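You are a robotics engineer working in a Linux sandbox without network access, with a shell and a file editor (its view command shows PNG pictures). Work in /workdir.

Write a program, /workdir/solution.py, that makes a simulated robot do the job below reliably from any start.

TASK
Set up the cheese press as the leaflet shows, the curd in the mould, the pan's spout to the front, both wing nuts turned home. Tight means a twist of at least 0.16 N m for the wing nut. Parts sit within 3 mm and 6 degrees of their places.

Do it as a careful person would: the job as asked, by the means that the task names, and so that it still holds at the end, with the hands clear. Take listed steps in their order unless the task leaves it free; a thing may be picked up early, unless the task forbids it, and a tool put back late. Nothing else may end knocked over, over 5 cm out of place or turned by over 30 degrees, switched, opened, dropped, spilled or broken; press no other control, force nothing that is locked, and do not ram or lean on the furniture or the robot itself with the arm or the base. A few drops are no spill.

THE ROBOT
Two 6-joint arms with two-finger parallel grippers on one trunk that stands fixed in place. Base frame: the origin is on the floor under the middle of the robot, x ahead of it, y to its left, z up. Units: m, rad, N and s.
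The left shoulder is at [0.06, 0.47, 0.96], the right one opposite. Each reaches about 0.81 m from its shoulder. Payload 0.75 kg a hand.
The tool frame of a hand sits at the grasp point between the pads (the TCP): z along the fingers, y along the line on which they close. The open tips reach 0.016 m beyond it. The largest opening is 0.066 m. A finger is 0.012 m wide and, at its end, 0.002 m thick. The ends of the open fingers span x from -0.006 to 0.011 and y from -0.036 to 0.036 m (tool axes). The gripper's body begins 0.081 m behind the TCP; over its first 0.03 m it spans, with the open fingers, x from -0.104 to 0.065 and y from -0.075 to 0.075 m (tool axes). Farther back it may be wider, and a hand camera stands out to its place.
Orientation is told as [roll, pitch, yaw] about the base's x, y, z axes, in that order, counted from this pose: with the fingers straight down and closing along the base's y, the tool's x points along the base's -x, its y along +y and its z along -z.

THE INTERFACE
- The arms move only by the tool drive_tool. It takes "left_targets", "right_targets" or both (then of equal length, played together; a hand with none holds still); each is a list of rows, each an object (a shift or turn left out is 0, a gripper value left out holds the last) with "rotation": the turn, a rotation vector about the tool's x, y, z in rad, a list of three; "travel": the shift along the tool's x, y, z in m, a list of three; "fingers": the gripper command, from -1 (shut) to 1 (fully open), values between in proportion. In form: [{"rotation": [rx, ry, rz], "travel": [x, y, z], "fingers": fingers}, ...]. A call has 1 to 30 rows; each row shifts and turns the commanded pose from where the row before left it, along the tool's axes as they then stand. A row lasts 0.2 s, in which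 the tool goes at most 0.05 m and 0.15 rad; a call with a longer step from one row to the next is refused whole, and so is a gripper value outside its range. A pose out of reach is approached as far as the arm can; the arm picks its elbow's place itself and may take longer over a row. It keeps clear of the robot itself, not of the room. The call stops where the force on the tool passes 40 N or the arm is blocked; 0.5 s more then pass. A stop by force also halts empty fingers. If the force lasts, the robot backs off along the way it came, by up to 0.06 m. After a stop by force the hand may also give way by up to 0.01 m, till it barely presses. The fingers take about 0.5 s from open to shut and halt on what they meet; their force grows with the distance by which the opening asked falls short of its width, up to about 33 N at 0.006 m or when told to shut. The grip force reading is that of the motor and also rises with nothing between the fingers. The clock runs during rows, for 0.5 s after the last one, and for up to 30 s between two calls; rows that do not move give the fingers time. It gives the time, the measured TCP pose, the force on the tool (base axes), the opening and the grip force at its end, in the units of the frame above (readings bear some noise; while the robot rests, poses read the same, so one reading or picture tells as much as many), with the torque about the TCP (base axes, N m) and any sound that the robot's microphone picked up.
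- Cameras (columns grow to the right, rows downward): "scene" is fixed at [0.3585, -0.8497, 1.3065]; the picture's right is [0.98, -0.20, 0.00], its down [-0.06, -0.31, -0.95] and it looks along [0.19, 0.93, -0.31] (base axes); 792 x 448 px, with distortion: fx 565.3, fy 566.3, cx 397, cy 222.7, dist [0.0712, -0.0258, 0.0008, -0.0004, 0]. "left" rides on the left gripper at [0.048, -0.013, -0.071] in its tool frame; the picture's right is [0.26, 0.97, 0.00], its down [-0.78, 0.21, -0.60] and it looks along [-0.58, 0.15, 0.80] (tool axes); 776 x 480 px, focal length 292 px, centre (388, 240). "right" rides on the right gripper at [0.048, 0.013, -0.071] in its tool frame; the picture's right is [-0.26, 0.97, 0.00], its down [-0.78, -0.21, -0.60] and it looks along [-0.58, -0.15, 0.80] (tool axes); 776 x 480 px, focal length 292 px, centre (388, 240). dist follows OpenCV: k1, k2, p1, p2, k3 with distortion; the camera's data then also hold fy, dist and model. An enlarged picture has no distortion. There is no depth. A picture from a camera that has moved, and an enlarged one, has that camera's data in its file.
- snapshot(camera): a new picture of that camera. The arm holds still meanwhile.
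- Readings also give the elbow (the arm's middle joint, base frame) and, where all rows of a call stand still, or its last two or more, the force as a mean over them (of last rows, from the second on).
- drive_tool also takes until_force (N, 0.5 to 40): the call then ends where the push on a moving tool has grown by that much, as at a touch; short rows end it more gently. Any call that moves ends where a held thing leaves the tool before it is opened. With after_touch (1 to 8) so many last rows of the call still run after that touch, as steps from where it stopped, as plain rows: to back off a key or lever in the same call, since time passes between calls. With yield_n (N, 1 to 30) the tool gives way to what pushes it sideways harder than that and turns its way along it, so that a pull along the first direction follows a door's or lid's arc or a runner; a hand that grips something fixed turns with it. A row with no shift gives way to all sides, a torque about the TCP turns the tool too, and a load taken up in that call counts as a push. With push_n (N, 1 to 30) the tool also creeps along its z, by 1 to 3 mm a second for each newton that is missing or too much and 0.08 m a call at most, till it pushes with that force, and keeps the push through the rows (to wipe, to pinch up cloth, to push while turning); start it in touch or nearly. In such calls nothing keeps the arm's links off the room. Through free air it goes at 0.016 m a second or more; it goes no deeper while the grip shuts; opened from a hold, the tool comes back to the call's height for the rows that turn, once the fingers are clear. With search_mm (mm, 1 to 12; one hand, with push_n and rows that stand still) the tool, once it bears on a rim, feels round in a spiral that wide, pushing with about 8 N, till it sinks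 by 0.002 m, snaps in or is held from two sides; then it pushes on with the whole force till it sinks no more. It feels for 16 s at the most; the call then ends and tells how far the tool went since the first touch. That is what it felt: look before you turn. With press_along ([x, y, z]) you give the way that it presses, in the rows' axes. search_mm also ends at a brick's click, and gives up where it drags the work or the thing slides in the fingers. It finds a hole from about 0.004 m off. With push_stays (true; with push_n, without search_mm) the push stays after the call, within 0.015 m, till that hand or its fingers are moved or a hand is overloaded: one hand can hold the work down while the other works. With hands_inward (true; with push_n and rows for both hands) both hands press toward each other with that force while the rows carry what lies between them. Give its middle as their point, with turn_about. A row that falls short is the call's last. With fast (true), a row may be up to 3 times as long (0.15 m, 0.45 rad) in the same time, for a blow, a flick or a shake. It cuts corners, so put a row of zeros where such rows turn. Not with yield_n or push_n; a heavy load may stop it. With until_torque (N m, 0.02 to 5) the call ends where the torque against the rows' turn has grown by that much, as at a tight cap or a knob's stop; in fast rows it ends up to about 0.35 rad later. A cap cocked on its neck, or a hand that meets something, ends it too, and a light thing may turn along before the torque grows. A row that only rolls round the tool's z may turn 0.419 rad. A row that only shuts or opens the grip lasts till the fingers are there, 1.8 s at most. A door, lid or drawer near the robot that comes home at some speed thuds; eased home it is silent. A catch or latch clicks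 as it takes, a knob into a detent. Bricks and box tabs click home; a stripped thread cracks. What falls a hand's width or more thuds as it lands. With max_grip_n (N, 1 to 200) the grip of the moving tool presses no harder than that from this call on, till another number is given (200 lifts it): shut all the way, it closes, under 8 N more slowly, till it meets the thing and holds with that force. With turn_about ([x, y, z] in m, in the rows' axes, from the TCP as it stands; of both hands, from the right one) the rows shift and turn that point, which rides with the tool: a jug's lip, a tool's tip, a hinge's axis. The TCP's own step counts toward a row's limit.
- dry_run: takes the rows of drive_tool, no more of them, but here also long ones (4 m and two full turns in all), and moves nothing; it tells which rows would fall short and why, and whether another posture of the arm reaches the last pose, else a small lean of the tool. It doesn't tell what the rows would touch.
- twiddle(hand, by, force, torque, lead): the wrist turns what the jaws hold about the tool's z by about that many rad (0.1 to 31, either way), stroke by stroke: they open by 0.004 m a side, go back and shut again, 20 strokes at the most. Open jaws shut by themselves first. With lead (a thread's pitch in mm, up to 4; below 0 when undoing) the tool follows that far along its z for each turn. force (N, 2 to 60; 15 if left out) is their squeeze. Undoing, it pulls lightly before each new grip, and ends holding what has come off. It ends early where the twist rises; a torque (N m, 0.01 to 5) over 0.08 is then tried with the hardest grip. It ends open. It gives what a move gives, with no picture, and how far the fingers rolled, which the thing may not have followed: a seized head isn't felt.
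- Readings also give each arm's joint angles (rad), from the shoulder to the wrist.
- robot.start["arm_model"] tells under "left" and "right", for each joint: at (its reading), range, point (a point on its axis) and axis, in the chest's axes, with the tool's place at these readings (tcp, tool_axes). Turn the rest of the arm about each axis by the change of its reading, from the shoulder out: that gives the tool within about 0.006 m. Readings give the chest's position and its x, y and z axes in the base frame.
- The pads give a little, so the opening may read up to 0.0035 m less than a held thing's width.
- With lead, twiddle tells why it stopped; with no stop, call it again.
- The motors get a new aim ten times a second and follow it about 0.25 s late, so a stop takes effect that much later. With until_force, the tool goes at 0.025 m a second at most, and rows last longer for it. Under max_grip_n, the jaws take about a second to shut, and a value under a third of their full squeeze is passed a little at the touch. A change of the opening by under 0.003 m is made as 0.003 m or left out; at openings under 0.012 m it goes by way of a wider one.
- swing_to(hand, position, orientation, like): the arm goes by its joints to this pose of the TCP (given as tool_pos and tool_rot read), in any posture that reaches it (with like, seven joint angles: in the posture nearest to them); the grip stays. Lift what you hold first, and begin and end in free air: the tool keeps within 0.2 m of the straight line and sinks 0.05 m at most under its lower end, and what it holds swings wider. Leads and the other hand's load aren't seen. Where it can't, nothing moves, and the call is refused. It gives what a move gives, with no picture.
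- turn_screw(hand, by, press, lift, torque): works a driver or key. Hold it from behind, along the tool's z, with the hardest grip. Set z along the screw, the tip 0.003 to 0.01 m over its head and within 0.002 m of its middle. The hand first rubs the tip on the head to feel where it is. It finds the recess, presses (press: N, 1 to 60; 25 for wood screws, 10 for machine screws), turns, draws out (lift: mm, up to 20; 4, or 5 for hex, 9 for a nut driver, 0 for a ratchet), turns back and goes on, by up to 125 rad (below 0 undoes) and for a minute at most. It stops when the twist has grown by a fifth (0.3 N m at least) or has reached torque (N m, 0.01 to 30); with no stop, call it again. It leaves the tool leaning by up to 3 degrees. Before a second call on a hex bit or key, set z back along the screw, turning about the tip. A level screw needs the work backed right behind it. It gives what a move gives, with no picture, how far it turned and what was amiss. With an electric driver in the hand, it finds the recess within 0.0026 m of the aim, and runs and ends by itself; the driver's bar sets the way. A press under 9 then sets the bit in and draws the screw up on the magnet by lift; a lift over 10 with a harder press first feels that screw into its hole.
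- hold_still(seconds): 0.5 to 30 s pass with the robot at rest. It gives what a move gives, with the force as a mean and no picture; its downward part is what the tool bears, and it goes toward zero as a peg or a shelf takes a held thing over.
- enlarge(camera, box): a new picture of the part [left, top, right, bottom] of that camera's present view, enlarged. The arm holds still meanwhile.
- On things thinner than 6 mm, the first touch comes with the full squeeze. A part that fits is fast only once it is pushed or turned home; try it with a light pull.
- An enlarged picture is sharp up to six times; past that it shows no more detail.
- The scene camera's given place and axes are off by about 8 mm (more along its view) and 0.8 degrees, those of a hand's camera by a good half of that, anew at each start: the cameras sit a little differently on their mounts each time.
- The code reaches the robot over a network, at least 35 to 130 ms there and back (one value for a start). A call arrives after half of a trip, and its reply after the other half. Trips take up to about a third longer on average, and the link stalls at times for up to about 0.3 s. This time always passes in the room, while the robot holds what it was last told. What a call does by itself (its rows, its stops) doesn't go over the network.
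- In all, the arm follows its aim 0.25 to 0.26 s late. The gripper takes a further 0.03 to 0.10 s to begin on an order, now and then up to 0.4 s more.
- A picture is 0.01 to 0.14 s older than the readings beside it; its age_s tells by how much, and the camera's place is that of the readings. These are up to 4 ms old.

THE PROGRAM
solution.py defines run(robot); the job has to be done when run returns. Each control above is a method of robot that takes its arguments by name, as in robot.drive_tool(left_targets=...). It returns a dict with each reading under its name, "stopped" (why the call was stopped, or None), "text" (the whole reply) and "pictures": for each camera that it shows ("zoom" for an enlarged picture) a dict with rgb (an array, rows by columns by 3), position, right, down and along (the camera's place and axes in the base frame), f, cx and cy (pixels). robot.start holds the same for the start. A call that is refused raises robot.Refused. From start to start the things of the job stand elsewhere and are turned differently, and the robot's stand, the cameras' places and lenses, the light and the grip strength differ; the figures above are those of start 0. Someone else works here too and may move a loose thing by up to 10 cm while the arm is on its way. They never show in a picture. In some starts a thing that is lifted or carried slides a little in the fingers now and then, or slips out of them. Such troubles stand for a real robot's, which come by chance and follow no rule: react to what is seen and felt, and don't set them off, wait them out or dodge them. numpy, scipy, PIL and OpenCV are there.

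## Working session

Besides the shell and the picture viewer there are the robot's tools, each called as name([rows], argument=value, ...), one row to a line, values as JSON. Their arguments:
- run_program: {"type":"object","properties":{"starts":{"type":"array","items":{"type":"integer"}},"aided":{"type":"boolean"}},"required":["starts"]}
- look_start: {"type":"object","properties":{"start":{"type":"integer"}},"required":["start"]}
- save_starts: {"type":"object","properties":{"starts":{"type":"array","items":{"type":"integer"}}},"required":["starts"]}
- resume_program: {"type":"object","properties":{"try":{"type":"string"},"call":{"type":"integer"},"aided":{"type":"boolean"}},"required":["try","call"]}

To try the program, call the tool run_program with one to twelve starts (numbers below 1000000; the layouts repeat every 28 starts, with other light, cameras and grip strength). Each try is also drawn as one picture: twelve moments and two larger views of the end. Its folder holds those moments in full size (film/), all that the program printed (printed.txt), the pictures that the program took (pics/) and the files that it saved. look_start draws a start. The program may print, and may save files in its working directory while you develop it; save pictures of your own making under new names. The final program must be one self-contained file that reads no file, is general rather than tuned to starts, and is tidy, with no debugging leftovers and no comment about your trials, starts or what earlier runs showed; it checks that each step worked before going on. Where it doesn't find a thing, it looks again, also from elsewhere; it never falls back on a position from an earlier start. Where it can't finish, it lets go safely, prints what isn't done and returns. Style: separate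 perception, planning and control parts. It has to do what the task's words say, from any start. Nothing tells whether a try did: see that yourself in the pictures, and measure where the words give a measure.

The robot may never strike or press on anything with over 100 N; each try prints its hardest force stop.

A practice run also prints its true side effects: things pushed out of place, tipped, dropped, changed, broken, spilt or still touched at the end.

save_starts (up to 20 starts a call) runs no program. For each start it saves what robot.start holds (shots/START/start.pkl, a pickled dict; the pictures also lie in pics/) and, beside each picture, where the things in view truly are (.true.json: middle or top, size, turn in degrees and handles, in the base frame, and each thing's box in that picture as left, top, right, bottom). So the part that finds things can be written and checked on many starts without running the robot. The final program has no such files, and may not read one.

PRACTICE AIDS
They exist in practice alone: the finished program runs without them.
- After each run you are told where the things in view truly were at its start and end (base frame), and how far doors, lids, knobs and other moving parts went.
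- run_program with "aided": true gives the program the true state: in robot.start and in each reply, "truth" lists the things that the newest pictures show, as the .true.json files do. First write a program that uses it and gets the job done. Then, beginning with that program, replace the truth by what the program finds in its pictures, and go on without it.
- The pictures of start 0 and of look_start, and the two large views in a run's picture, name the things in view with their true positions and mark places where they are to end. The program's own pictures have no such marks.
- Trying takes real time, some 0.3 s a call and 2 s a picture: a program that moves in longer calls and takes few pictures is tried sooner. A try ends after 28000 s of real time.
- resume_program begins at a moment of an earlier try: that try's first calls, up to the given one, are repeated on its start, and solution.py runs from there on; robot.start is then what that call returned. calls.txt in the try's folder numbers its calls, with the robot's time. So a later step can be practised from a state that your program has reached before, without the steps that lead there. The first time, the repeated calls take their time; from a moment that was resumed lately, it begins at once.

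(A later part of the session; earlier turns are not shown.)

```bash
cd /workdir && ls && wc -l src/*.py && ps aux | grep python | head; ls /tmp/v_* ; cat mk.py
```

```text
__pycache__
ba.py
calall.py
cl.py
dbg.pkl
dev.py
e1.py
e2.py
e3.py
ed.py
exp
fs.py
lg.py
lint.py
m1.py
m2.py
m3.py
m4.py
m5.py
m6.py
mk.py
mk.sh
mkcal.py
nuts.py
o.png
o1.txt
o2.txt
old
p1.py
p2.py
p3.py
pics
q.py
runs
sheet.py
shots
solution.py
src
start0
sv.py
t1.py
t10.py
t100.py
t101.py
t102.py
t103.py
t104.py
t105.py
t106.py
t107.py
t108.py
t109.py
t11.py
t110.py
t12.py
t13.py
t14.py
t15.py
t16.py
t17.py
t18.py
t19.py
t2.py
t20.py
t21.py
t22.py
t23.py
t24.py
t25.py
t26.py
t27.py
t28.py
t29.py
t3.py
t30.py
t31.py
t32.py
t33.py
t34.py
t35.py
t36.py
t37.py
t38.py
t39.py
t4.py
t40.py
t41.py
t42.py
t43.py
t44.py
t45.py
t46.py
t47.py
t48.py
t49.py
t5.py
t50.py
t51.py
t52.py
t53.py
t54.py
t55.py
t56.py
t57.py
t58.py
t59.py
t6.py
t60.py
t61.py
t62.py
t63.py
t64.py
t65.py
t66.py
t67.py
t68.py
t69.py
t7.py
t70.py
t71.py
t72.py
t73.py
t74.py
t75.py
t76.py
t77.py
t78.py
t79.py
t8.py
t80.py
t81.py
t82.py
t83.py
t84.py
t85.py
t86.py
t87.py
t88.py
t89.py
t9.py
t90.py
t91.py
t92.py
t93.py
t94.py
t95.py
t96.py
t97.py
t98.py
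t99.py
tr.py
truth_all.txt
util.py
   339 src/a_geometry.py
   108 src/b_models.py
   241 src/c_vision.py
   160 src/d_calibration.py
    95 src/e_search.py
   305 src/f_world.py
   484 src/g_plan.py
   238 src/h_press.py
   109 src/kin0.py
   200 src/m_control.py
   438 src/n_skills.py
   170 src/o_insertion.py
   110 src/p_turning.py
    22 src/z_job.py
  3019 total
agent    20344  0.0  0.0   4320  2676 ?        S    22:08   0:00 grep python
/tmp/v_035_start28.pkl
/tmp/v_035_start30.pkl
/tmp/v_035_start33.pkl
/tmp/v_035_start35.pkl
/tmp/v_035_start37.pkl
/tmp/v_035_start42.pkl
/tmp/v_035_start44.pkl
/tmp/v_035_start52.pkl
"""mk.py final | full | exp/x.py s1 s2 ... | exp/x.py RUN:call"""
import sys, glob, pickle, zlib, base64, os, numpy as np, json, py_compile
src=''.join(open(f).read() for f in sorted(glob.glob('/workdir/src/[a-z]_*.py')))
a=sys.argv[1:]
if a[0]!='final':
    states={}
    if len(a)>1 and ':' in a[1]:
        states=dict(resume=[])
        for x in a[1:]:
            r,c=x.split(':'); lg=pickle.load(open(f'/workdir/runs/{r}/log.pkl','rb')); first=int(open(f'/workdir/runs/{r}/log.txt').readline()[1:].split()[0]); first=first-2 if first>8 else 0
            e=next(e for e in lg if e['n']+first==int(c))
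            states['resume'].append((np.r_[e['left_tool_pos'],e['right_tool_pos'],e['time_s']/1000],int(c),pickle.load(open(f'/workdir/runs/{r}/state_{c}.pkl','rb'))))
    else:
        for s in map(int,a[1:]):
            run=('010' if s<6 else '013' if s<17 else '019')+'_start%d'%s
            h,things,fx,bd,fr,sd=pickle.load(open('/workdir/old/w%d.pkl'%s,'rb')); c=pickle.load(open(f'/workdir/runs/{run}/cal.pkl','rb'))[1]
            key=tuple(pickle.load(open(f'/workdir/shots/{s}/start.pkl','rb'))['pictures']['scene']['position'])
            states[key]=dict(cal=[c['right'],c['left']],h=h,things=things,fx=fx,front=fr,side=sd,bd=np.packbits(bd<0),seated=[])
    src+=open('/workdir/src/tap.txt').read()+"STATES = %r\n"%base64.b64encode(zlib.compress(pickle.dumps(states)))
    src+="TRACE_METHODS = 'get_to_know find_again find_front take put_down drag place_base insert fit set_aside turn_home look_round hand_over centre_curd align slide shed withdraw'.split(); MARKS = ('fit', 'place_base', 'turn_home', 'find_front', 'withdraw')\n"
    src+=open('/workdir/exp/harness.txt').read()
    if a[0]!='full': src+=open(a[0]).read()
open('/workdir/solution.py','w').write(src); py_compile.compile('/workdir/solution.py',doraise=True); print(src.count('\n'),'lines')
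```

```bash
cd /workdir && cat src/d_calibration.py
```

```text
# ---- Calibration: the cameras against the fingers, the joints against the counter's speckles ----

class Shot(View):
    """A picture of a hand camera, with the joint readings at which it was taken."""

    def __init__(self, picture, arm):
        super().__init__(picture, None)
        self.told = shift(picture["position"])
        axes = np.stack([picture["right"], picture["down"], picture["along"]], 1)
        self.told[:3, :3] = Rotation.from_matrix(axes).as_matrix()
        self.arm, self.opening, self.last_reading = arm, arm.opening, arm.reading
        self.calibrate()

    def calibrate(self):
        arm = self.arm
        self.reading = joint_angles(arm.shoulder, self.told @ invert(arm.told_mount))
        self.tool = flawed_tool_pose(arm.shoulder, self.reading, arm.flaws)
        self.pose = self.tool @ arm.mount
        self.blockers = [(fingers_shape(self.opening), self.tool)]

    def free_of_fingers(self):
        mask = np.full(self.rgb.shape[:2], 255, np.uint8)
        for solid in fingers_shape(self.opening).solids:
            outline = self.project(carry(self.tool, solid.corners))[0].clip(-9000, 9000)
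            cv2.fillConvexPoly(mask, cv2.convexHull(outline.astype(np.int32)), 0)
        return cv2.erode(mask, np.ones((7, 7), np.uint8))


def calibrate_camera(arm, shots):
    """Finds where a camera is told to sit on its hand, and from the fingers' edges where it does sit."""
    usual = tool_pose(arm.shoulder, np.array([shot.last_reading for shot in shots])) @ arm.mount
    arm.told_mount = arm.mount @ nudge(np.median(difference(usual, np.array([shot.told for shot in shots])), 0))
    views = [shot.seen_from(shot.tool) for shot in shots]
    for view in views:
        view.blockers = []
    blend, edges = views[0].repainted(np.median([view.rgb for view in views], 0)), FingerEdges(shots[0].opening)
    spread, reaches = doubt(5, 8, 0.6, 0.6), np.array([6, 3, 1.5, 1, 0.5, 0.5]) * MM
    guesses = arm.mount @ shift(np.stack(combinations(*np.outer([5, 5, 9], np.arange(-2, 3) * MM)), 1))
    fingers, _ = max((fit_pose([blend], edges, guess @ invert(arm.mount), spread, reaches, guess) for guess in guesses),
                     key=lambda fit: fit[1])
    arm.mount = invert(fit_pose(views, edges, fingers, spread, reaches[2:], arm.mount)[0]) @ arm.mount
    for shot in shots:
        shot.calibrate()


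class Chart:
    """A level patch of the workplace as a picture from straight above."""

    def __init__(self, low, high, cell):
        self.low, self.cell = np.array(low, float), cell
        rows, columns = np.ceil((np.array(high) - low) / cell).astype(int)
        self.spots = self.spot(np.stack(np.meshgrid(np.arange(columns), np.arange(rows)), -1))

    def spot(self, pixels):
        return self.low + np.asarray(pixels)[..., ::-1] * self.cell

    def pixel(self, spots):
        return ((np.asarray(spots)[..., :2] - self.low) / self.cell)[..., ::-1]

    def lookup(self, shot, height):
        """The shot's pixel for each spot on a level, and how steeply it is seen there (0: not at all)."""
        points = np.dstack([self.spots, np.full(self.spots.shape[:2], height)])
        pixels = shot.project(points)[0].astype(np.float32)
        seen = cv2.remap(shot.free_of_fingers(), pixels, None, cv2.INTER_NEAREST) > 0
        return pixels, np.float32(seen * (shot.eye[2] - height) / norm(points - shot.eye, axis=-1))


WORKPLACE = ([0.2, -0.85], [0.9, 0.85])
USUAL_COUNTER_HEIGHT = 0.91


def speckles(shot, charts):
    """The places and the looks of the most marked spots that a shot shows on the counter."""
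    sift, found = cv2.SIFT_create(contrastThreshold=0.012), []
    for chart in charts:
        pixels, steepness = chart.lookup(shot, USUAL_COUNTER_HEIGHT)
        grey = cv2.remap(cv2.cvtColor(shot.rgb, cv2.COLOR_RGB2GRAY), pixels, None, cv2.INTER_LINEAR)
        mask = cv2.erode(np.uint8(steepness > 0.6), np.ones((11, 11), np.uint8))
        unique = {point.pt: point for point in (sift.detect(grey, mask) if mask.any() else ()) if point.size < 8}
        if unique:
            points, looks = sift.compute(grey, [cv2.KeyPoint(*point.pt, point.size, 0, point.response) for point in unique.values()])
            found += [(point.response, chart.spot(point.pt), look) for point, look in zip(points, looks)]
    found = sorted(found, key=lambda speckle: -speckle[0])[:1800]
    return np.array([spot for _, spot, _ in found]), np.array([look for _, _, look in found])


def common_speckles(first, second):
    """The same spots of the counter in two charts, which may lie some centimetres apart."""
    (spots_a, looks_a), (spots_b, looks_b) = first, second
    if min(len(spots_a), len(spots_b)) < 20:
        return None
    near = np.uint8(cdist(spots_a, spots_b) < 0.09)
    matches = cv2.BFMatcher().knnMatch(looks_a, looks_b, 2, near)
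    pairs = np.array([(m[0].queryIdx, m[0].trainIdx) for m in matches
                      if len(m) == 2 and m[0].distance < 0.75 * m[1].distance])
    if len(pairs) < 20:
        return None
    a, b = spots_a[pairs[:, 0]], spots_b[pairs[:, 1]]
    agree = cv2.findHomography(a, b, cv2.RANSAC, 1.2 * MM)[1].ravel() > 0
    keep = np.flatnonzero(agree)[::1 + agree.sum() // 50]
    return (a[keep], b[keep]) if agree.sum() >= 15 else None


def matched_rays(shots):
    """For each speckle that two shots show: their numbers, and the ray to it in either camera."""
    (near, right), (far, left) = WORKPLACE
    charts = [Chart([near, a], [far, b], 1.2 * MM) for a, b in itertools.pairwise(np.linspace(right, left, 6))]
    features = [speckles(shot, charts) for shot in shots]
    owners, rays = [], []
    for i, j in itertools.combinations(range(len(shots)), 2):
        common = common_speckles(features[i], features[j])
        if common is not None:
            owners += [(i, j)] * len(common[0])
            rays.append([carry(invert(shots[k].pose), np.insert(spots, 2, USUAL_COUNTER_HEIGHT, axis=1))
                         for k, spots in zip((i, j), common)])
    if len(owners) < 200:
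        raise Trouble("the counter shows too little pattern to calibrate the arms")
    return np.array(owners).T, np.concatenate(rays, axis=1)


# How far each joint, and then the camera, may be shifted and turned from where it is thought to be.
FLAW_SPREAD = 1e-3 * np.array([[2, 2, 2, 6, 6, 20], [0.3, 0.3, 0.3, 2, 20, 2], [0.3, 0.3, 0.3, 2, 20, 2],
                               [0.3, 0.3, 0.3, 2, 2, 60], [0.3, 0.3, 0.3, 2, 40, 2], [0.3, 0.3, 0.3, 2, 2, 50],
                               [0.15, 0.15, 0.15, 1.5, 1.5, 1.5]])
SHAKE_SPREAD = np.repeat([0.1e-3, 0.5e-3], 3)


def calibrate_joints(arms, shots):
    """Finds the flaws of the arms with which all shots agree on the counter's speckles; returns the counter's height."""
    owners, rays = matched_rays(shots)
    arm_of, readings = [arms.index(shot.arm) for shot in shots], np.array([shot.reading for shot in shots])
    shoulders, mounts = np.array([arm.shoulder for arm in arms]), np.array([arm.mount for arm in arms])
    spread = np.r_[0.03, np.tile(FLAW_SPREAD.ravel(), len(arms)), np.tile(SHAKE_SPREAD, len(shots))]

    def unpack(x):
        rise, per_arm, per_shot = np.split(x * spread, [1, 1 + len(arms) * FLAW_SPREAD.size])
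        per_arm = per_arm.reshape(len(arms), -1, 6)
        return USUAL_COUNTER_HEIGHT + rise[0], per_arm[:, :6], mounts @ nudge(per_arm[:, 6]), nudge(per_shot.reshape(-1, 6))

    def gaps(x):
        height, flaws, cameras, shakes = unpack(x)
        poses = (flawed_tool_pose(shoulders[arm_of], readings, flaws[arm_of]) @ cameras[arm_of] @ shakes)[owners]
        ways = np.einsum("...ij,...j->...i", poses[..., :3, :3], rays)
        spots = poses[..., :2, 3] + ways[..., :2] * (height - poses[..., 2:3, 3]) / ways[..., 2:]
        return spots[0] - spots[1]

    x = np.zeros(len(spread))
    for tolerance in np.array([40, 10, 4, 2, 1, 0.6, 0.6, 0.6]) * MM:
        gap = gaps(x)
        weight = np.repeat(1 / (1 + (gap ** 2).sum(1) / tolerance ** 2) / tolerance, 2)
        slope = np.stack([(gaps(x + step) - gap).ravel() * 1e3 for step in 1e-3 * np.eye(len(x))], 1) * weight[:, None]
        x -= np.linalg.solve(slope.T @ slope + np.eye(len(x)), slope.T @ (gap.ravel() * weight) + x)
    height, flaws, cameras, _ = unpack(x)
    for arm, flaw, camera in zip(arms, flaws, cameras):
        arm.flaws, arm.mount = flaw, camera
    for shot in shots:
        shot.calibrate()
    return height
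```

```bash
cd /workdir && cat t110.py && cat src/a_geometry.py
```

```text
import os; os.environ['OMP_NUM_THREADS']='1'; os.environ['OPENBLAS_NUM_THREADS']='1'
exec(open('dev.py').read()); cv2.setNumThreads(1)
for run in sys.argv[1:]:
    R=Replay(run,60); arms=R.arms; old=[(a.flaws,a.mount) for a in arms]; oldh=R.world.height
    calls=[e['n'] for e in R.log if e['name'] in('snapshot','enlarge')]
    for a in arms: a.flaws,a.mount=np.zeros((6,6)),CAMERA_MOUNT[a.side]
    shots=[R.shot(c) for c in calls[:16]]
    for a in arms: calibrate_camera(a,[s for s in shots if s.arm is a])
    m0=[a.mount for a in arms]; owners,rays=matched_rays(shots)
    mr=matched_rays; matched_rays=lambda s:(owners,rays); h=calibrate_joints(arms,shots); matched_rays=mr
    (near, right), (far, left) = WORKPLACE
    charts=[Chart([near,a],[far,b],1.2*MM) for a,b in itertools.pairwise(np.linspace(right,left,6))]
    USUAL_COUNTER_HEIGHT=h; feats=[speckles(s,charts) for s in shots]; later=[]; last=None
    for c in calls[16:]:
        s=R.shot(c)
        if last is not None and abs(s.reading-last).max()<.15 or s.focal>700 or min(abs(s.reading-t.reading).max() for t in shots)<.1: continue
        last=s.reading; k=s.focal/292*.35/(s.eye[2]-h); s2=copy.copy(s); s2.rgb=cv2.GaussianBlur(s.rgb,(0,0),max(.3,.45*k))
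        f=speckles(s2,charts); pairs=[]
        for i in range(16):
            cm=common_speckles(f,feats[i])
            if cm is not None: pairs.append((i,*[carry(invert(t.pose),np.insert(sp,2,h,axis=1)) for t,sp in zip((s,shots[i]),cm)]))
        if len(pairs)>1: later.append((c,arms.index(s.arm),s.told,pairs))
        if len(later)>=30: break
    USUAL_COUNTER_HEIGHT=.91
    pickle.dump(dict(owners=owners,rays=rays,m0=m0,told_mount=[a.told_mount for a in arms],told=[s.told for s in shots],shoulders=[a.shoulder for a in arms],later=later,old=old,oldh=oldh),open(f'/tmp/v_{run}.pkl','wb'))
    print(run,len(later),flush=True)
"""Sets up the cheese press as its leaflet shows.

The file has these parts:
  GEOMETRY    poses, the arms' kinematics and the shapes of the hand and of the parts
  PERCEPTION  calibration of the arms and cameras, finding and measuring the parts
  PLANNING    grasps, regrasps, free paths and a working place for the press
  CONTROL     precise moves of the soft arms
  THE JOB     the leaflet's steps, each checked before the next

Lengths are in metres, but in millimetres in the tables of shapes. A pose is a 4 x 4 matrix.
"""
import contextlib
import copy
import functools
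import itertools
import math
from dataclasses import dataclass

import cv2
import numpy as np
from numpy.linalg import inv as invert
from numpy.linalg import norm
from scipy.ndimage import distance_transform_edt, map_coordinates
from scipy.sparse import csr_matrix
from scipy.sparse.csgraph import dijkstra
from scipy.spatial import ConvexHull
from scipy.spatial.distance import cdist
from scipy.spatial.transform import Rotation

# ======================================================================================
# GEOMETRY
# ======================================================================================

MM = 0.001
DEG = math.pi / 180
X, Y, Z = np.eye(3)
HOME = np.eye(4)


class Trouble(Exception):
    """A step did not work."""


def unit(v):
    return v / np.maximum(norm(v, axis=-1, keepdims=True), 1e-12)


def wrap(angle, period=2 * math.pi):
    return (angle + period / 2) % period - period / 2


def shift(offset):
    offset = np.asarray(offset, float)
    pose = np.tile(HOME, offset.shape[:-1] + (1, 1))
    pose[..., :3, 3] = offset
    return pose


def turn(axis, angle=1.0):
    vector = np.asarray(angle, float)[..., None] * axis
    pose = np.tile(HOME, vector.shape[:-1] + (1, 1))
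    pose[..., :3, :3] = Rotation.from_rotvec(vector.reshape(-1, 3)).as_matrix().reshape(pose[..., :3, :3].shape)
    return pose


def nudge(step):
    """The pose of a shift and a rotation vector."""
    return shift(step[..., :3]) @ turn(step[..., 3:])


def difference(a, b):
    """The shift and the rotation vector that lead from pose a to pose b, in the axes of a."""
    step = invert(a) @ b
    spin = Rotation.from_matrix(step[..., :3, :3].reshape(-1, 3, 3)).as_rotvec()
    return np.concatenate([step[..., :3, 3], spin.reshape(step.shape[:-2] + (3,))], -1)


def carry(pose, points):
    """Takes points from the frame of a pose to the frame in which the pose is given."""
    points = np.asarray(points, float)
    if points.ndim == 1:
        return pose[..., :3, :3] @ points + pose[..., :3, 3]
    return points @ np.swapaxes(pose[..., :3, :3], -1, -2) + pose[..., None, :3, 3]


def place_of(pose):
    return pose[..., :3, 3]


def heading(pose, axis=0):
    return np.arctan2(pose[..., 1, axis], pose[..., 0, axis])


def slant(pose):
    """The angle between the z axis of a pose and the vertical."""
    return np.arccos(np.clip(pose[..., 2, 2], -1, 1))


def levelled(pose):
    return shift(place_of(pose)) @ turn(Z, heading(pose))


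def leaning(azimuth, lean, spin=0.0):
    """A hand whose fingers point down, lean toward an azimuth and are spun about their length."""
    return turn(Z, azimuth) @ turn(Y, math.pi - np.asarray(lean)) @ turn(Z, spin)


def combinations(*values):
    return [grid.ravel() for grid in np.meshgrid(*values, indexing="ij")]


def circle(count):
    return np.arange(count) * 2 * math.pi / count


# ---- Kinematics: waist, shoulder, elbow, forearm roll, wrist bend, wrist roll ----------

UPPER_ARM = np.array([0.05955, 0.0, 0.3])
FOREARM = 0.3
WRIST_TO_TCP = 0.1997
JOINT_AXES = np.array([Z, Y, Y, Z, Y, Z])
JOINT_RANGE = np.array([[-3.054, -1.815, 0.035, -3.054, -1.832, -3.054],
                        [3.054, 1.221, 3.106, 3.054, 2.199, 3.054]])


def link_poses(shoulder, q):
    """The poses of the upper arm, the forearm, the wrist and the tool."""
    upper = shift(shoulder) @ turn(Z, q[..., 0]) @ turn(Y, q[..., 1])
    fore = upper @ shift(UPPER_ARM) @ turn(Y, q[..., 2])
    wrist = fore @ shift(FOREARM * Z) @ turn(Z, q[..., 3]) @ turn(Y, q[..., 4])
    return upper, fore, wrist, wrist @ turn(Z, q[..., 5]) @ shift(WRIST_TO_TCP * Z)


def tool_pose(shoulder, q):
    return link_poses(shoulder, q)[3]


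def flawed_tool_pose(shoulder, q, flaws):
    """The tool's pose if each joint sits askew by a small step, which also holds the offset of its reading."""
    pose = shift(shoulder)
    for joint, link in enumerate([0 * Z, UPPER_ARM, FOREARM * Z, 0 * Z, 0 * Z, WRIST_TO_TCP * Z]):
        pose = pose @ nudge(flaws[..., joint, :]) @ turn(JOINT_AXES[joint], q[..., joint]) @ shift(link)
    return pose


def joint_angles(shoulder, tool):
    """The posture with the elbow up that gives a tool pose; NaN where it is out of reach."""
    wrist = place_of(tool) - WRIST_TO_TCP * tool[..., :3, 2] - shoulder
    upper, crook = norm(UPPER_ARM), math.atan2(UPPER_ARM[0], UPPER_ARM[2])
    cosine = ((wrist ** 2).sum(-1) - upper ** 2 - FOREARM ** 2) / (2 * upper * FOREARM)
    bend = np.arccos(np.clip(cosine, -1, 1))
    waist = np.arctan2(wrist[..., 1], wrist[..., 0])
    lift = (np.arctan2(norm(wrist[..., :2], axis=-1), wrist[..., 2]) - crook
            - np.arctan2(FOREARM * np.sin(bend), upper + FOREARM * np.cos(bend)))
    rest = invert(turn(Z, waist) @ turn(Y, lift + bend + crook)) @ tool
    q = np.stack([waist, lift, bend + crook, np.arctan2(rest[..., 1, 2], rest[..., 0, 2]),
                  slant(rest), np.arctan2(rest[..., 2, 1], -rest[..., 2, 0])], -1)
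    return np.where((abs(cosine) < 1)[..., None], q, np.nan)


# ---- Solids: each tells its edges, what it hides and how far points are from it --------

def along_lines(starts, ends, step):
    """Points along line segments, and the direction at each."""
    counts = np.maximum(1, np.round(norm(ends - starts, axis=1) / step)).astype(int)
    line = np.repeat(np.arange(len(starts)), counts)
    share = (np.arange(len(line)) - np.repeat(np.cumsum(counts) - counts, counts) + 0.5) / counts[line]
    return starts[line] + share[:, None] * (ends - starts)[line], unit(ends - starts)[line]


def along_ring(radius, centre, step):
    angle = circle(max(12, round(2 * math.pi * radius / step)))
    outward = np.stack([np.cos(angle), np.sin(angle), 0 * angle], 1)
    return centre + radius * outward, np.cross(Z, outward)


def joined(pieces):
    return tuple(np.concatenate(column) for column in zip(*pieces))


class Lathe:
    """A solid turned about an upright axis; the profile lists (r, z) anticlockwise."""
    CELL = 0.25 * MM

    def __init__(self, profile, at=(0, 0, 0)):
        self.a = np.array(profile, float) * MM
        self.b = np.roll(self.a, -1, axis=0)
        self.table_start = np.array([0, self.a[:, 1].min() - 0.03])
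        self.at = np.array(at, float) * MM
        self.corners = np.concatenate([along_ring(r, self.at + z * Z, 1)[0] for r, z in self.a])

    def edges(self, eye, step):
        pieces = [along_ring(r, self.at + z * Z, step) for r, z in self.a if r > 0]
        eye = eye - self.at
        for (r0, z0), (r1, z1) in zip(self.a, self.b):
            if z1 - z0 > 2 * MM and r0 + r1 > 0:
                cosine = (r0 + (r1 - r0) * (eye[2] - z0) / (z1 - z0)) / max(norm(eye[:2]), 1e-9)
                if abs(cosine) < 1:
                    angle = math.atan2(eye[1], eye[0]) + np.array([-1, 1]) * math.acos(cosine)
                    out = np.stack([np.cos(angle), np.sin(angle), 0 * angle], 1)
                    pieces.append(along_lines(self.at + r0 * out + z0 * Z, self.at + r1 * out + z1 * Z, step))
        return joined(pieces)

    def skin(self, step):
        """Points all over the surface."""
        profile = np.r_[self.a, along_lines(self.a, self.b, step)[0]]
        return np.concatenate([along_ring(r, self.at + z * Z, step)[0] for r, z in profile if r > 0])

    def entry(self, eye, rays):
        """The multiple of each ray at which it first meets the solid."""
        eye = eye - self.at
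        (r0, z0), (r1, z1) = self.a.T[:, :, None], self.b.T[:, :, None]
        rise, flare = np.where(z1 == z0, 1e-7, z1 - z0), r1 - r0
        u0, u1 = r0 * rise + flare * (eye[2] - z0), flare * rays[:, 2]
        a = rise ** 2 * (rays[:, :2] ** 2).sum(1) - u1 ** 2
        b = rise ** 2 * (rays[:, :2] @ eye[:2]) - u0 * u1
        c = rise ** 2 * (eye[:2] @ eye[:2]) - u0 ** 2
        with np.errstate(all="ignore"):
            t = (np.array([-1, 1])[:, None, None] * np.sqrt(b * b - a * c) - b) / a
            t = np.where(z1 == z0, (z0 - eye[2]) / rays[:, 2], t)
            r = np.hypot(eye[0] + t * rays[:, 0], eye[1] + t * rays[:, 1])
            share = ((r - r0) * flare + (eye[2] + t * rays[:, 2] - z0) * rise) / (flare ** 2 + rise ** 2)
            return np.where((t > 0) & (share >= 0) & (share <= 1) & (r0 + r1 > 0), t, np.inf).min((0, 1))

    def table(self):
        """Signed distances from the profile, by radius and height."""
        inside = np.zeros(np.int32((self.a.max(0) - self.table_start + 0.03) / self.CELL), np.uint8)
        cv2.fillPoly(inside, [np.int32(np.rint((self.a - self.table_start)[:, ::-1] / self.CELL))], 1)
        return np.float32(distance_transform_edt(1 - inside) - distance_transform_edt(inside)) * self.CELL

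    def distance(self, points):
        x, y, z = (points - self.at).T
        row, column = np.sqrt(x * x + y * y) / self.CELL, (z - self.table_start[1]) / self.CELL
        i, j = np.minimum(row, len(self.table) - 1), column.clip(0, self.table.shape[1] - 1)
        return self.table[np.int32(i + 0.5), np.int32(j + 0.5)] + np.sqrt((row - i) ** 2 + (column - j) ** 2) * self.CELL


class Hull:
    """A convex solid round the given corners."""

    def __init__(self, corners):
        self.corners = np.array(corners, float) * MM
        hull = ConvexHull(self.corners)
        self.planes = np.unique(hull.equations.round(7), axis=0)
        ends, normals = [], []
        for face, neighbours in enumerate(hull.neighbors):
            for corner, other in enumerate(neighbours):
                pair = hull.equations[[face, other], :3]
                if other > face and pair[0] @ pair[1] < 0.9999:
                    ends.append(self.corners[np.delete(hull.simplices[face], corner)])
                    normals.append(pair)
        self.ends, self.normals = np.array(ends), np.array(normals)
        self.sharp = (self.normals[:, 0] * self.normals[:, 1]).sum(1) < math.cos(50 * DEG)

    def edges(self, eye, step):
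        facing = np.einsum("efi,ei->ef", self.normals, eye - self.ends[:, 0]) > 0
        shown = (facing[:, 0] != facing[:, 1]) | (facing[:, 0] & self.sharp)
        return along_lines(self.ends[shown, 0], self.ends[shown, 1], step)

    def skin(self, step):
        spans = zip(self.corners.min(0), self.corners.max(0))
        grid = np.stack(combinations(*[np.arange(low + step / 2, high, step) for low, high in spans]), 1)
        heights = grid @ self.planes[:, :3].T + self.planes[:, 3]
        near = (heights < 0).all(1)[:, None] & (heights > -step)
        faces = (grid[:, None] - heights[..., None] * self.planes[:, :3])[near]
        faces = faces[self.distance(faces) < 1e-6]
        return np.r_[self.corners, along_lines(self.ends[:, 0], self.ends[:, 1], step)[0], faces]

    def entry(self, eye, rays):
        speed = self.planes[:, :3] @ rays.T
        t = -(self.planes @ np.append(eye, 1))[:, None] / np.where(speed == 0, 1e-12, speed)
        first, last = np.where(speed < 0, t, 0).max(0), np.where(speed >= 0, t, np.inf).min(0)
        return np.where(first < last, first, np.inf)

    def distance(self, points):
        batches = np.array_split(points, 1 + len(points) // 20000)
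        return np.concatenate([(self.planes[:, :3] @ batch.T + self.planes[:, 3:]).max(0) for batch in batches])


def box(xs, ys, zs):
    return Hull(list(itertools.product(xs, ys, zs)))


def slab(length, width, z0, z1, rounding):
    arc = [(length / 2 - rounding * (1 - math.cos(a)), width / 2 - rounding * (1 - math.sin(a)))
           for a in np.linspace(0, math.pi / 2, 4)]
    return Hull([(x * i, y * j, z) for x, y in arc for i in (-1, 1) for j in (-1, 1) for z in (z0, z1)])


class Placed:
    """A solid or a shape at a pose."""

    def __init__(self, shape, pose):
        self.shape, self.pose, self.inverse = shape, pose, invert(pose)
        self.corners = carry(pose, shape.corners)

    def edges(self, eye, step):
        points, directions = self.shape.edges(carry(self.inverse, eye), step)
        return carry(self.pose, points), directions @ self.pose[:3, :3].T

    def entry(self, eye, rays):
        return self.shape.entry(carry(self.inverse, eye), rays @ self.pose[:3, :3])

    def distance(self, points):
        return self.shape.distance(carry(self.inverse, points))


class Shape:
    """Solids that make one body, with the rims of drilled holes as (radius, x, y, z)."""

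    def __init__(self, *solids, holes=()):
        self.solids, self.holes = solids, np.array(holes, float) * MM
        self.corners = np.concatenate([solid.corners for solid in solids])
        self.low, self.high = self.corners.min(0), self.corners.max(0)
        self.centre = (self.low + self.high) / 2
        self.radius = norm(self.corners - self.centre, axis=1).max()
        self.is_round = len(solids) == 1 and isinstance(solids[0], Lathe)

    def edges(self, eye, step):
        return joined([solid.edges(eye, step) for solid in self.solids]
                      + [along_ring(hole[0], hole[1:], step) for hole in self.holes])

    def entry(self, eye, rays):
        first = np.full(len(rays), np.inf)
        near = norm(np.cross(unit(rays), self.centre - eye), axis=1) < self.radius
        if near.any():
            first[near] = np.min([solid.entry(eye, rays[near]) for solid in self.solids], 0)
        return first

    def distance(self, points):
        return np.min([solid.distance(points) for solid in self.solids], 0)

    def skin(self, step):
        return np.concatenate([solid.skin(step) for solid in self.solids])

    def hull(self):
        return Hull(self.corners / MM)
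```

```bash
cd /workdir && cat src/m_control.py src/z_job.py
```

```text
# ======================================================================================
# CONTROL
# ======================================================================================

class Stopped(Trouble):
    """The robot ended a move early."""


class Arm:
    """One arm with its calibration. A posture holds the joint angles at which a flawless arm has its tool in the same place."""

    FRICTION = np.array([2.8, 2.2, 7.8, 0.8, 2.0, 1.8]) * 1e-3
    FRICTION_BY_LOAD = np.array([0, 0.67, 0, 0.3, 0.7, 0])
    FINGERS_DOWN = turn(Y, math.pi)

    def __init__(self, robot, side):
        self.robot, self.side = robot, side
        self.mirror = np.array([-1, 1, 1, -1, 1, -1] if side == "left" else [1] * 6)
        self.shoulder = np.array(robot.start["chest position"]) + [0.06, -0.47 * self.mirror[0], 0]
        self.flaws, self.mount, self.told_mount = np.zeros((6, 6)), CAMERA_MOUNT[side], CAMERA_MOUNT[side]
        self.trim, self.load, self.is_shut = np.zeros(6), None, False
        self.note(robot.start)
        self.forget_aim()

    def forget_aim(self):
        """The motors' aim is tracked from step to step; it is trusted for some calls after an absolute move."""
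        self.aim, self.trusted_calls = self.reading, 0

    def note(self, reply):
        tool = shift(reply[f"{self.side}_tool_pos"]) @ self.FINGERS_DOWN
        tool[:3, :3] = Rotation.from_euler("xyz", reply[f"{self.side}_tool_rot"]).as_matrix() @ tool[:3, :3]
        coarse = np.delete(reply[f"{self.side}_joint angles"], 2) * self.mirror
        fine = joint_angles(self.shoulder, tool)
        self.reading = fine if np.all(abs(fine - coarse) < 0.01) else coarse
        self.opening = reply[f"{self.side}_width"]

    def offsets(self, readings):
        """What has to be added to joint readings to get postures."""
        usual = (self.flaws[:, 3:] * JOINT_AXES).sum(1)
        rest = wrap(self.posture(flawed_tool_pose(self.shoulder, readings, self.flaws)) - readings - usual)
        return usual + np.where((abs(rest) < 0.3).all(-1, keepdims=True), rest, 0)

    def readings(self, postures):
        readings = postures
        for _ in range(3):
            readings = postures - self.offsets(readings)
        return readings

    @property
    def q(self):
        return self.reading + self.offsets(self.reading)

    @property
    def tool(self):
        return tool_pose(self.shoulder, self.q)

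    @property
    def bodies(self):
        _, fore, _, tool = link_poses(self.shoulder, self.q)
        return [(hand_shape(self.opening), tool), (FOREARM_BODY, fore)]

    def posture(self, tool):
        return joint_angles(self.shoulder, tool)

    def sag(self, q):
        """How far gravity pulls each joint from its aim."""
        upper, fore, wrist, tool = link_poses(self.shoulder, q)
        hand, arm = tool[..., :3, 2], fore[..., :3, 2]
        levers = [0 * hand, 2.5 * hand + 8.3 * arm + 15.3 * upper[..., :3, :3] @ unit(UPPER_ARM),
                  1.1 * hand + 8.7 * arm, 9.8 * hand, 3.8 * hand, -1.7 * tool[..., :3, 0]]
        axes = [0 * hand, upper[..., :3, 1], upper[..., :3, 1], arm, wrist[..., :3, 1], hand]
        return 1e-3 * np.stack([(np.cross(lever, -Z) * axis).sum(-1) for lever, axis in zip(levers, axes)], -1)

    def swing(self, q):
        """An absolute move through free air, after which the motors' aim is known."""
        aim = self.readings(q) - self.sag(q)
        tool = tool_pose(self.shoulder, aim)
        turned = Rotation.from_matrix((tool @ self.FINGERS_DOWN)[:3, :3]).as_euler("xyz")
        with contextlib.suppress(self.robot.Refused):
            self.note(self.robot.swing_to(hand=self.side, position=place_of(tool).tolist(), orientation=turned.tolist(),
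                                          like=np.insert(aim * self.mirror, 2, 0).tolist()))
            self.aim, self.trusted_calls = aim, 30

    def anchor(self):
        if self.trusted_calls <= 0:
            self.swing(self.q)

    def drive(self, rows, **options):
        try:
            reply = self.robot.drive_tool(**{f"{self.side}_targets": rows}, **options)
        except self.robot.Refused as refusal:
            raise Trouble(f"a move was refused: {refusal}") from refusal
        self.note(reply)
        self.trusted_calls -= 1
        return reply

    def paced(self, path, speed):
        """Postures along a path, one for each row, easing in and out."""
        tools = tool_pose(self.shoulder, path)
        steps = difference(tools[:-1], tools[1:])
        rows = np.maximum(norm(steps[:, :3], axis=1) / (0.2 * speed), norm(steps[:, 3:], axis=1) / min(0.28, 1.4 * speed))
        rows = np.r_[0, np.cumsum(np.maximum(rows, abs(np.diff(path, axis=0)).max(1) / 0.3) + 1e-9)]
        count = math.ceil(rows[-1]) + (2 if rows[-1] > 1 else 0)
        pace = np.minimum(np.minimum(np.arange(1, count + 1) / 2, np.arange(count, 0, -1) / 3), 1)
        marks = np.cumsum(pace) / pace.sum() * rows[-1]
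        return np.stack([np.interp(marks, rows, column) for column in path.T], 1)

    def aims(self, postures):
        """The aims that take the arm through postures: each joint is led by its sag and its friction."""
        last, way, ways = self.q, np.zeros(6), []
        for q in postures:
            moving = abs(q - last) > 7e-4
            way, last = np.where(moving, np.sign(q - last), way), np.where(moving, q, last)
            ways.append(way)
        sag = self.sag(postures)
        return self.readings(postures) - sag + self.trim + np.array(ways) * (self.FRICTION + self.FRICTION_BY_LOAD * abs(sag))

    def send(self, aims, fingers=None, **options):
        """Plays joint aims as rows; raises Stopped where the robot ends them early."""
        for first in range(0, len(aims), 30):
            chunk = np.concatenate([[self.aim], aims[first:first + 30]])
            tools = tool_pose(self.shoulder, chunk)
            steps = difference(tools[:-1], tools[1:])
            rows = [{"travel": step[:3].tolist(), "rotation": step[3:].tolist()} for step in steps]
            if fingers is not None:
                rows[0]["fingers"] = float(np.clip(2 * fingers / FULL_OPENING - 1, -1, 1))
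            if norm(steps[:, :3], axis=1).max() > 0.049 or norm(steps[:, 3:], axis=1).max() > 0.149:
                options["fast"] = True
            reply, self.aim = self.drive(rows, **options), chunk[-1]
            if reply["stopped"] or "out of reach" in reply["text"]:
                self.forget_aim()
                raise Stopped(f"the {self.side} arm was stopped: {reply['stopped'] or 'out of reach'}")

    def follow(self, legs, speed, rest=0, **options):
        """Goes along chains of postures, slowing down between them, and rests for some rows."""
        if np.isnan(np.concatenate(legs)).any():
            raise Trouble(f"the {self.side} arm does not reach there")
        starts = [self.q] + [leg[-1] for leg in legs]
        aims = self.aims(np.concatenate([self.paced(np.r_[[start], leg], speed) for start, leg in zip(starts, legs)]))
        self.send(np.concatenate([aims, aims[-1:].repeat(rest, 0)]), **options)

    def go(self, postures, speed=0.26):
        """Goes from posture to posture by even turns of the joints."""
        self.anchor()
        self.trim = np.zeros(6)
        self.follow([np.linspace(a, b, 12)[1:] for a, b in itertools.pairwise([self.q, *postures])], speed, rest=1)

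    def glide(self, tool, speed=0.08):
        """Moves the tool along a straight line."""
        step = difference(self.tool, tool)
        shares = np.linspace(0, 1, 2 + int(norm(step[:3]) / 0.01 + norm(step[3:]) / 0.05))[1:]
        path = self.posture(self.tool @ nudge(shares[:, None] * step))
        if not abs(np.diff(np.r_[[self.q], path], axis=0)).max() < 0.6:
            raise Trouble(f"the {self.side} arm does not reach there")
        self.follow([path], speed, rest=1)

    def settle(self, tool, tolerance=0.8 * MM):
        """Glides to a pose in free air and makes up for what the arm falls short; its height matters least."""
        for _ in range(4):
            self.glide(tool)
            self.trim += 0.4 * (self.posture(tool) - self.q).clip(-0.008, 0.008)
            if norm((place_of(self.tool) - place_of(tool)) * [1, 1, 0.6]) < tolerance:
                break

    def feel_down(self):
        """Feels round in a spiral until the held thing sinks, and presses it on down."""
        lower = self.aim + self.posture(shift(-MM * Z) @ self.tool) - self.q
        down = unit(difference(*tool_pose(self.shoulder, np.array([self.aim, lower])))[:3])
        self.drive([{"travel": [0, 0, 0]}] * 3, push_n=3, search_mm=5, press_along=down.tolist())
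        self.forget_aim()
        self.anchor()

    def relax(self):
        """Stops pulling or pushing."""
        self.send((self.reading - self.sag(self.q))[None].repeat(2, 0))

    def open(self, opening):
        self.load, self.is_shut = None, False
        self.send(self.aim[None], opening)

    def shut(self, force=200, rest=0):
        self.is_shut = True
        self.send(self.aim[None].repeat(1 + rest, 0), 0, max_grip_n=force)

    def grips(self, width):
        """Whether the opening is that of a thing so wide, which may give a little."""
        return max(0.25 * MM, 0.85 * width - 4 * MM) < self.opening < width + 5 * MM

    def snapshot(self):
        return Shot(self.robot.snapshot(camera=self.side)["pictures"][self.side], self)

    def close_up(self, points, margin=1.15):
        """An enlarged picture round the given points."""
        pixels = blank_view(self.tool @ self.mount).project(points)[0].clip(0, PICTURE_SIZE)
        size = PICTURE_SIZE * np.clip((np.ptp(pixels, axis=0) / PICTURE_SIZE).max() * margin + 0.04, 1 / 6, 1)
        corner = ((pixels.min(0) + pixels.max(0) - size) / 2).clip(0, PICTURE_SIZE - size)
        window = np.r_[corner, corner + size].round().astype(int).tolist()
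        return Shot(self.robot.enlarge(camera=self.side, box=window)["pictures"]["zoom"], self)


# ======================================================================================
# THE JOB
# ======================================================================================

def run(robot):
    worker = Worker(robot)
    tasks = [("find the parts", worker.get_to_know),
             ("find the front of the base", worker.find_front),
             ("slide the base within reach", worker.place_base),
             *[(f"fit the {step.kind.name}", worker.fit, step) for step in STEPS],
             *[("turn a wing nut home", worker.turn_home, step) for step in STEPS if step.kind is NUT]]
    try:
        while tasks:
            worker.persist(*tasks[0][1:])
            tasks.pop(0)
    except Exception as reason:
        print(f"Given up, because {reason}. Not done: {', '.join(task[0] for task in tasks)}.")
    else:
        print("The press is set up and both wing nuts are tight.")
    worker.withdraw()
```

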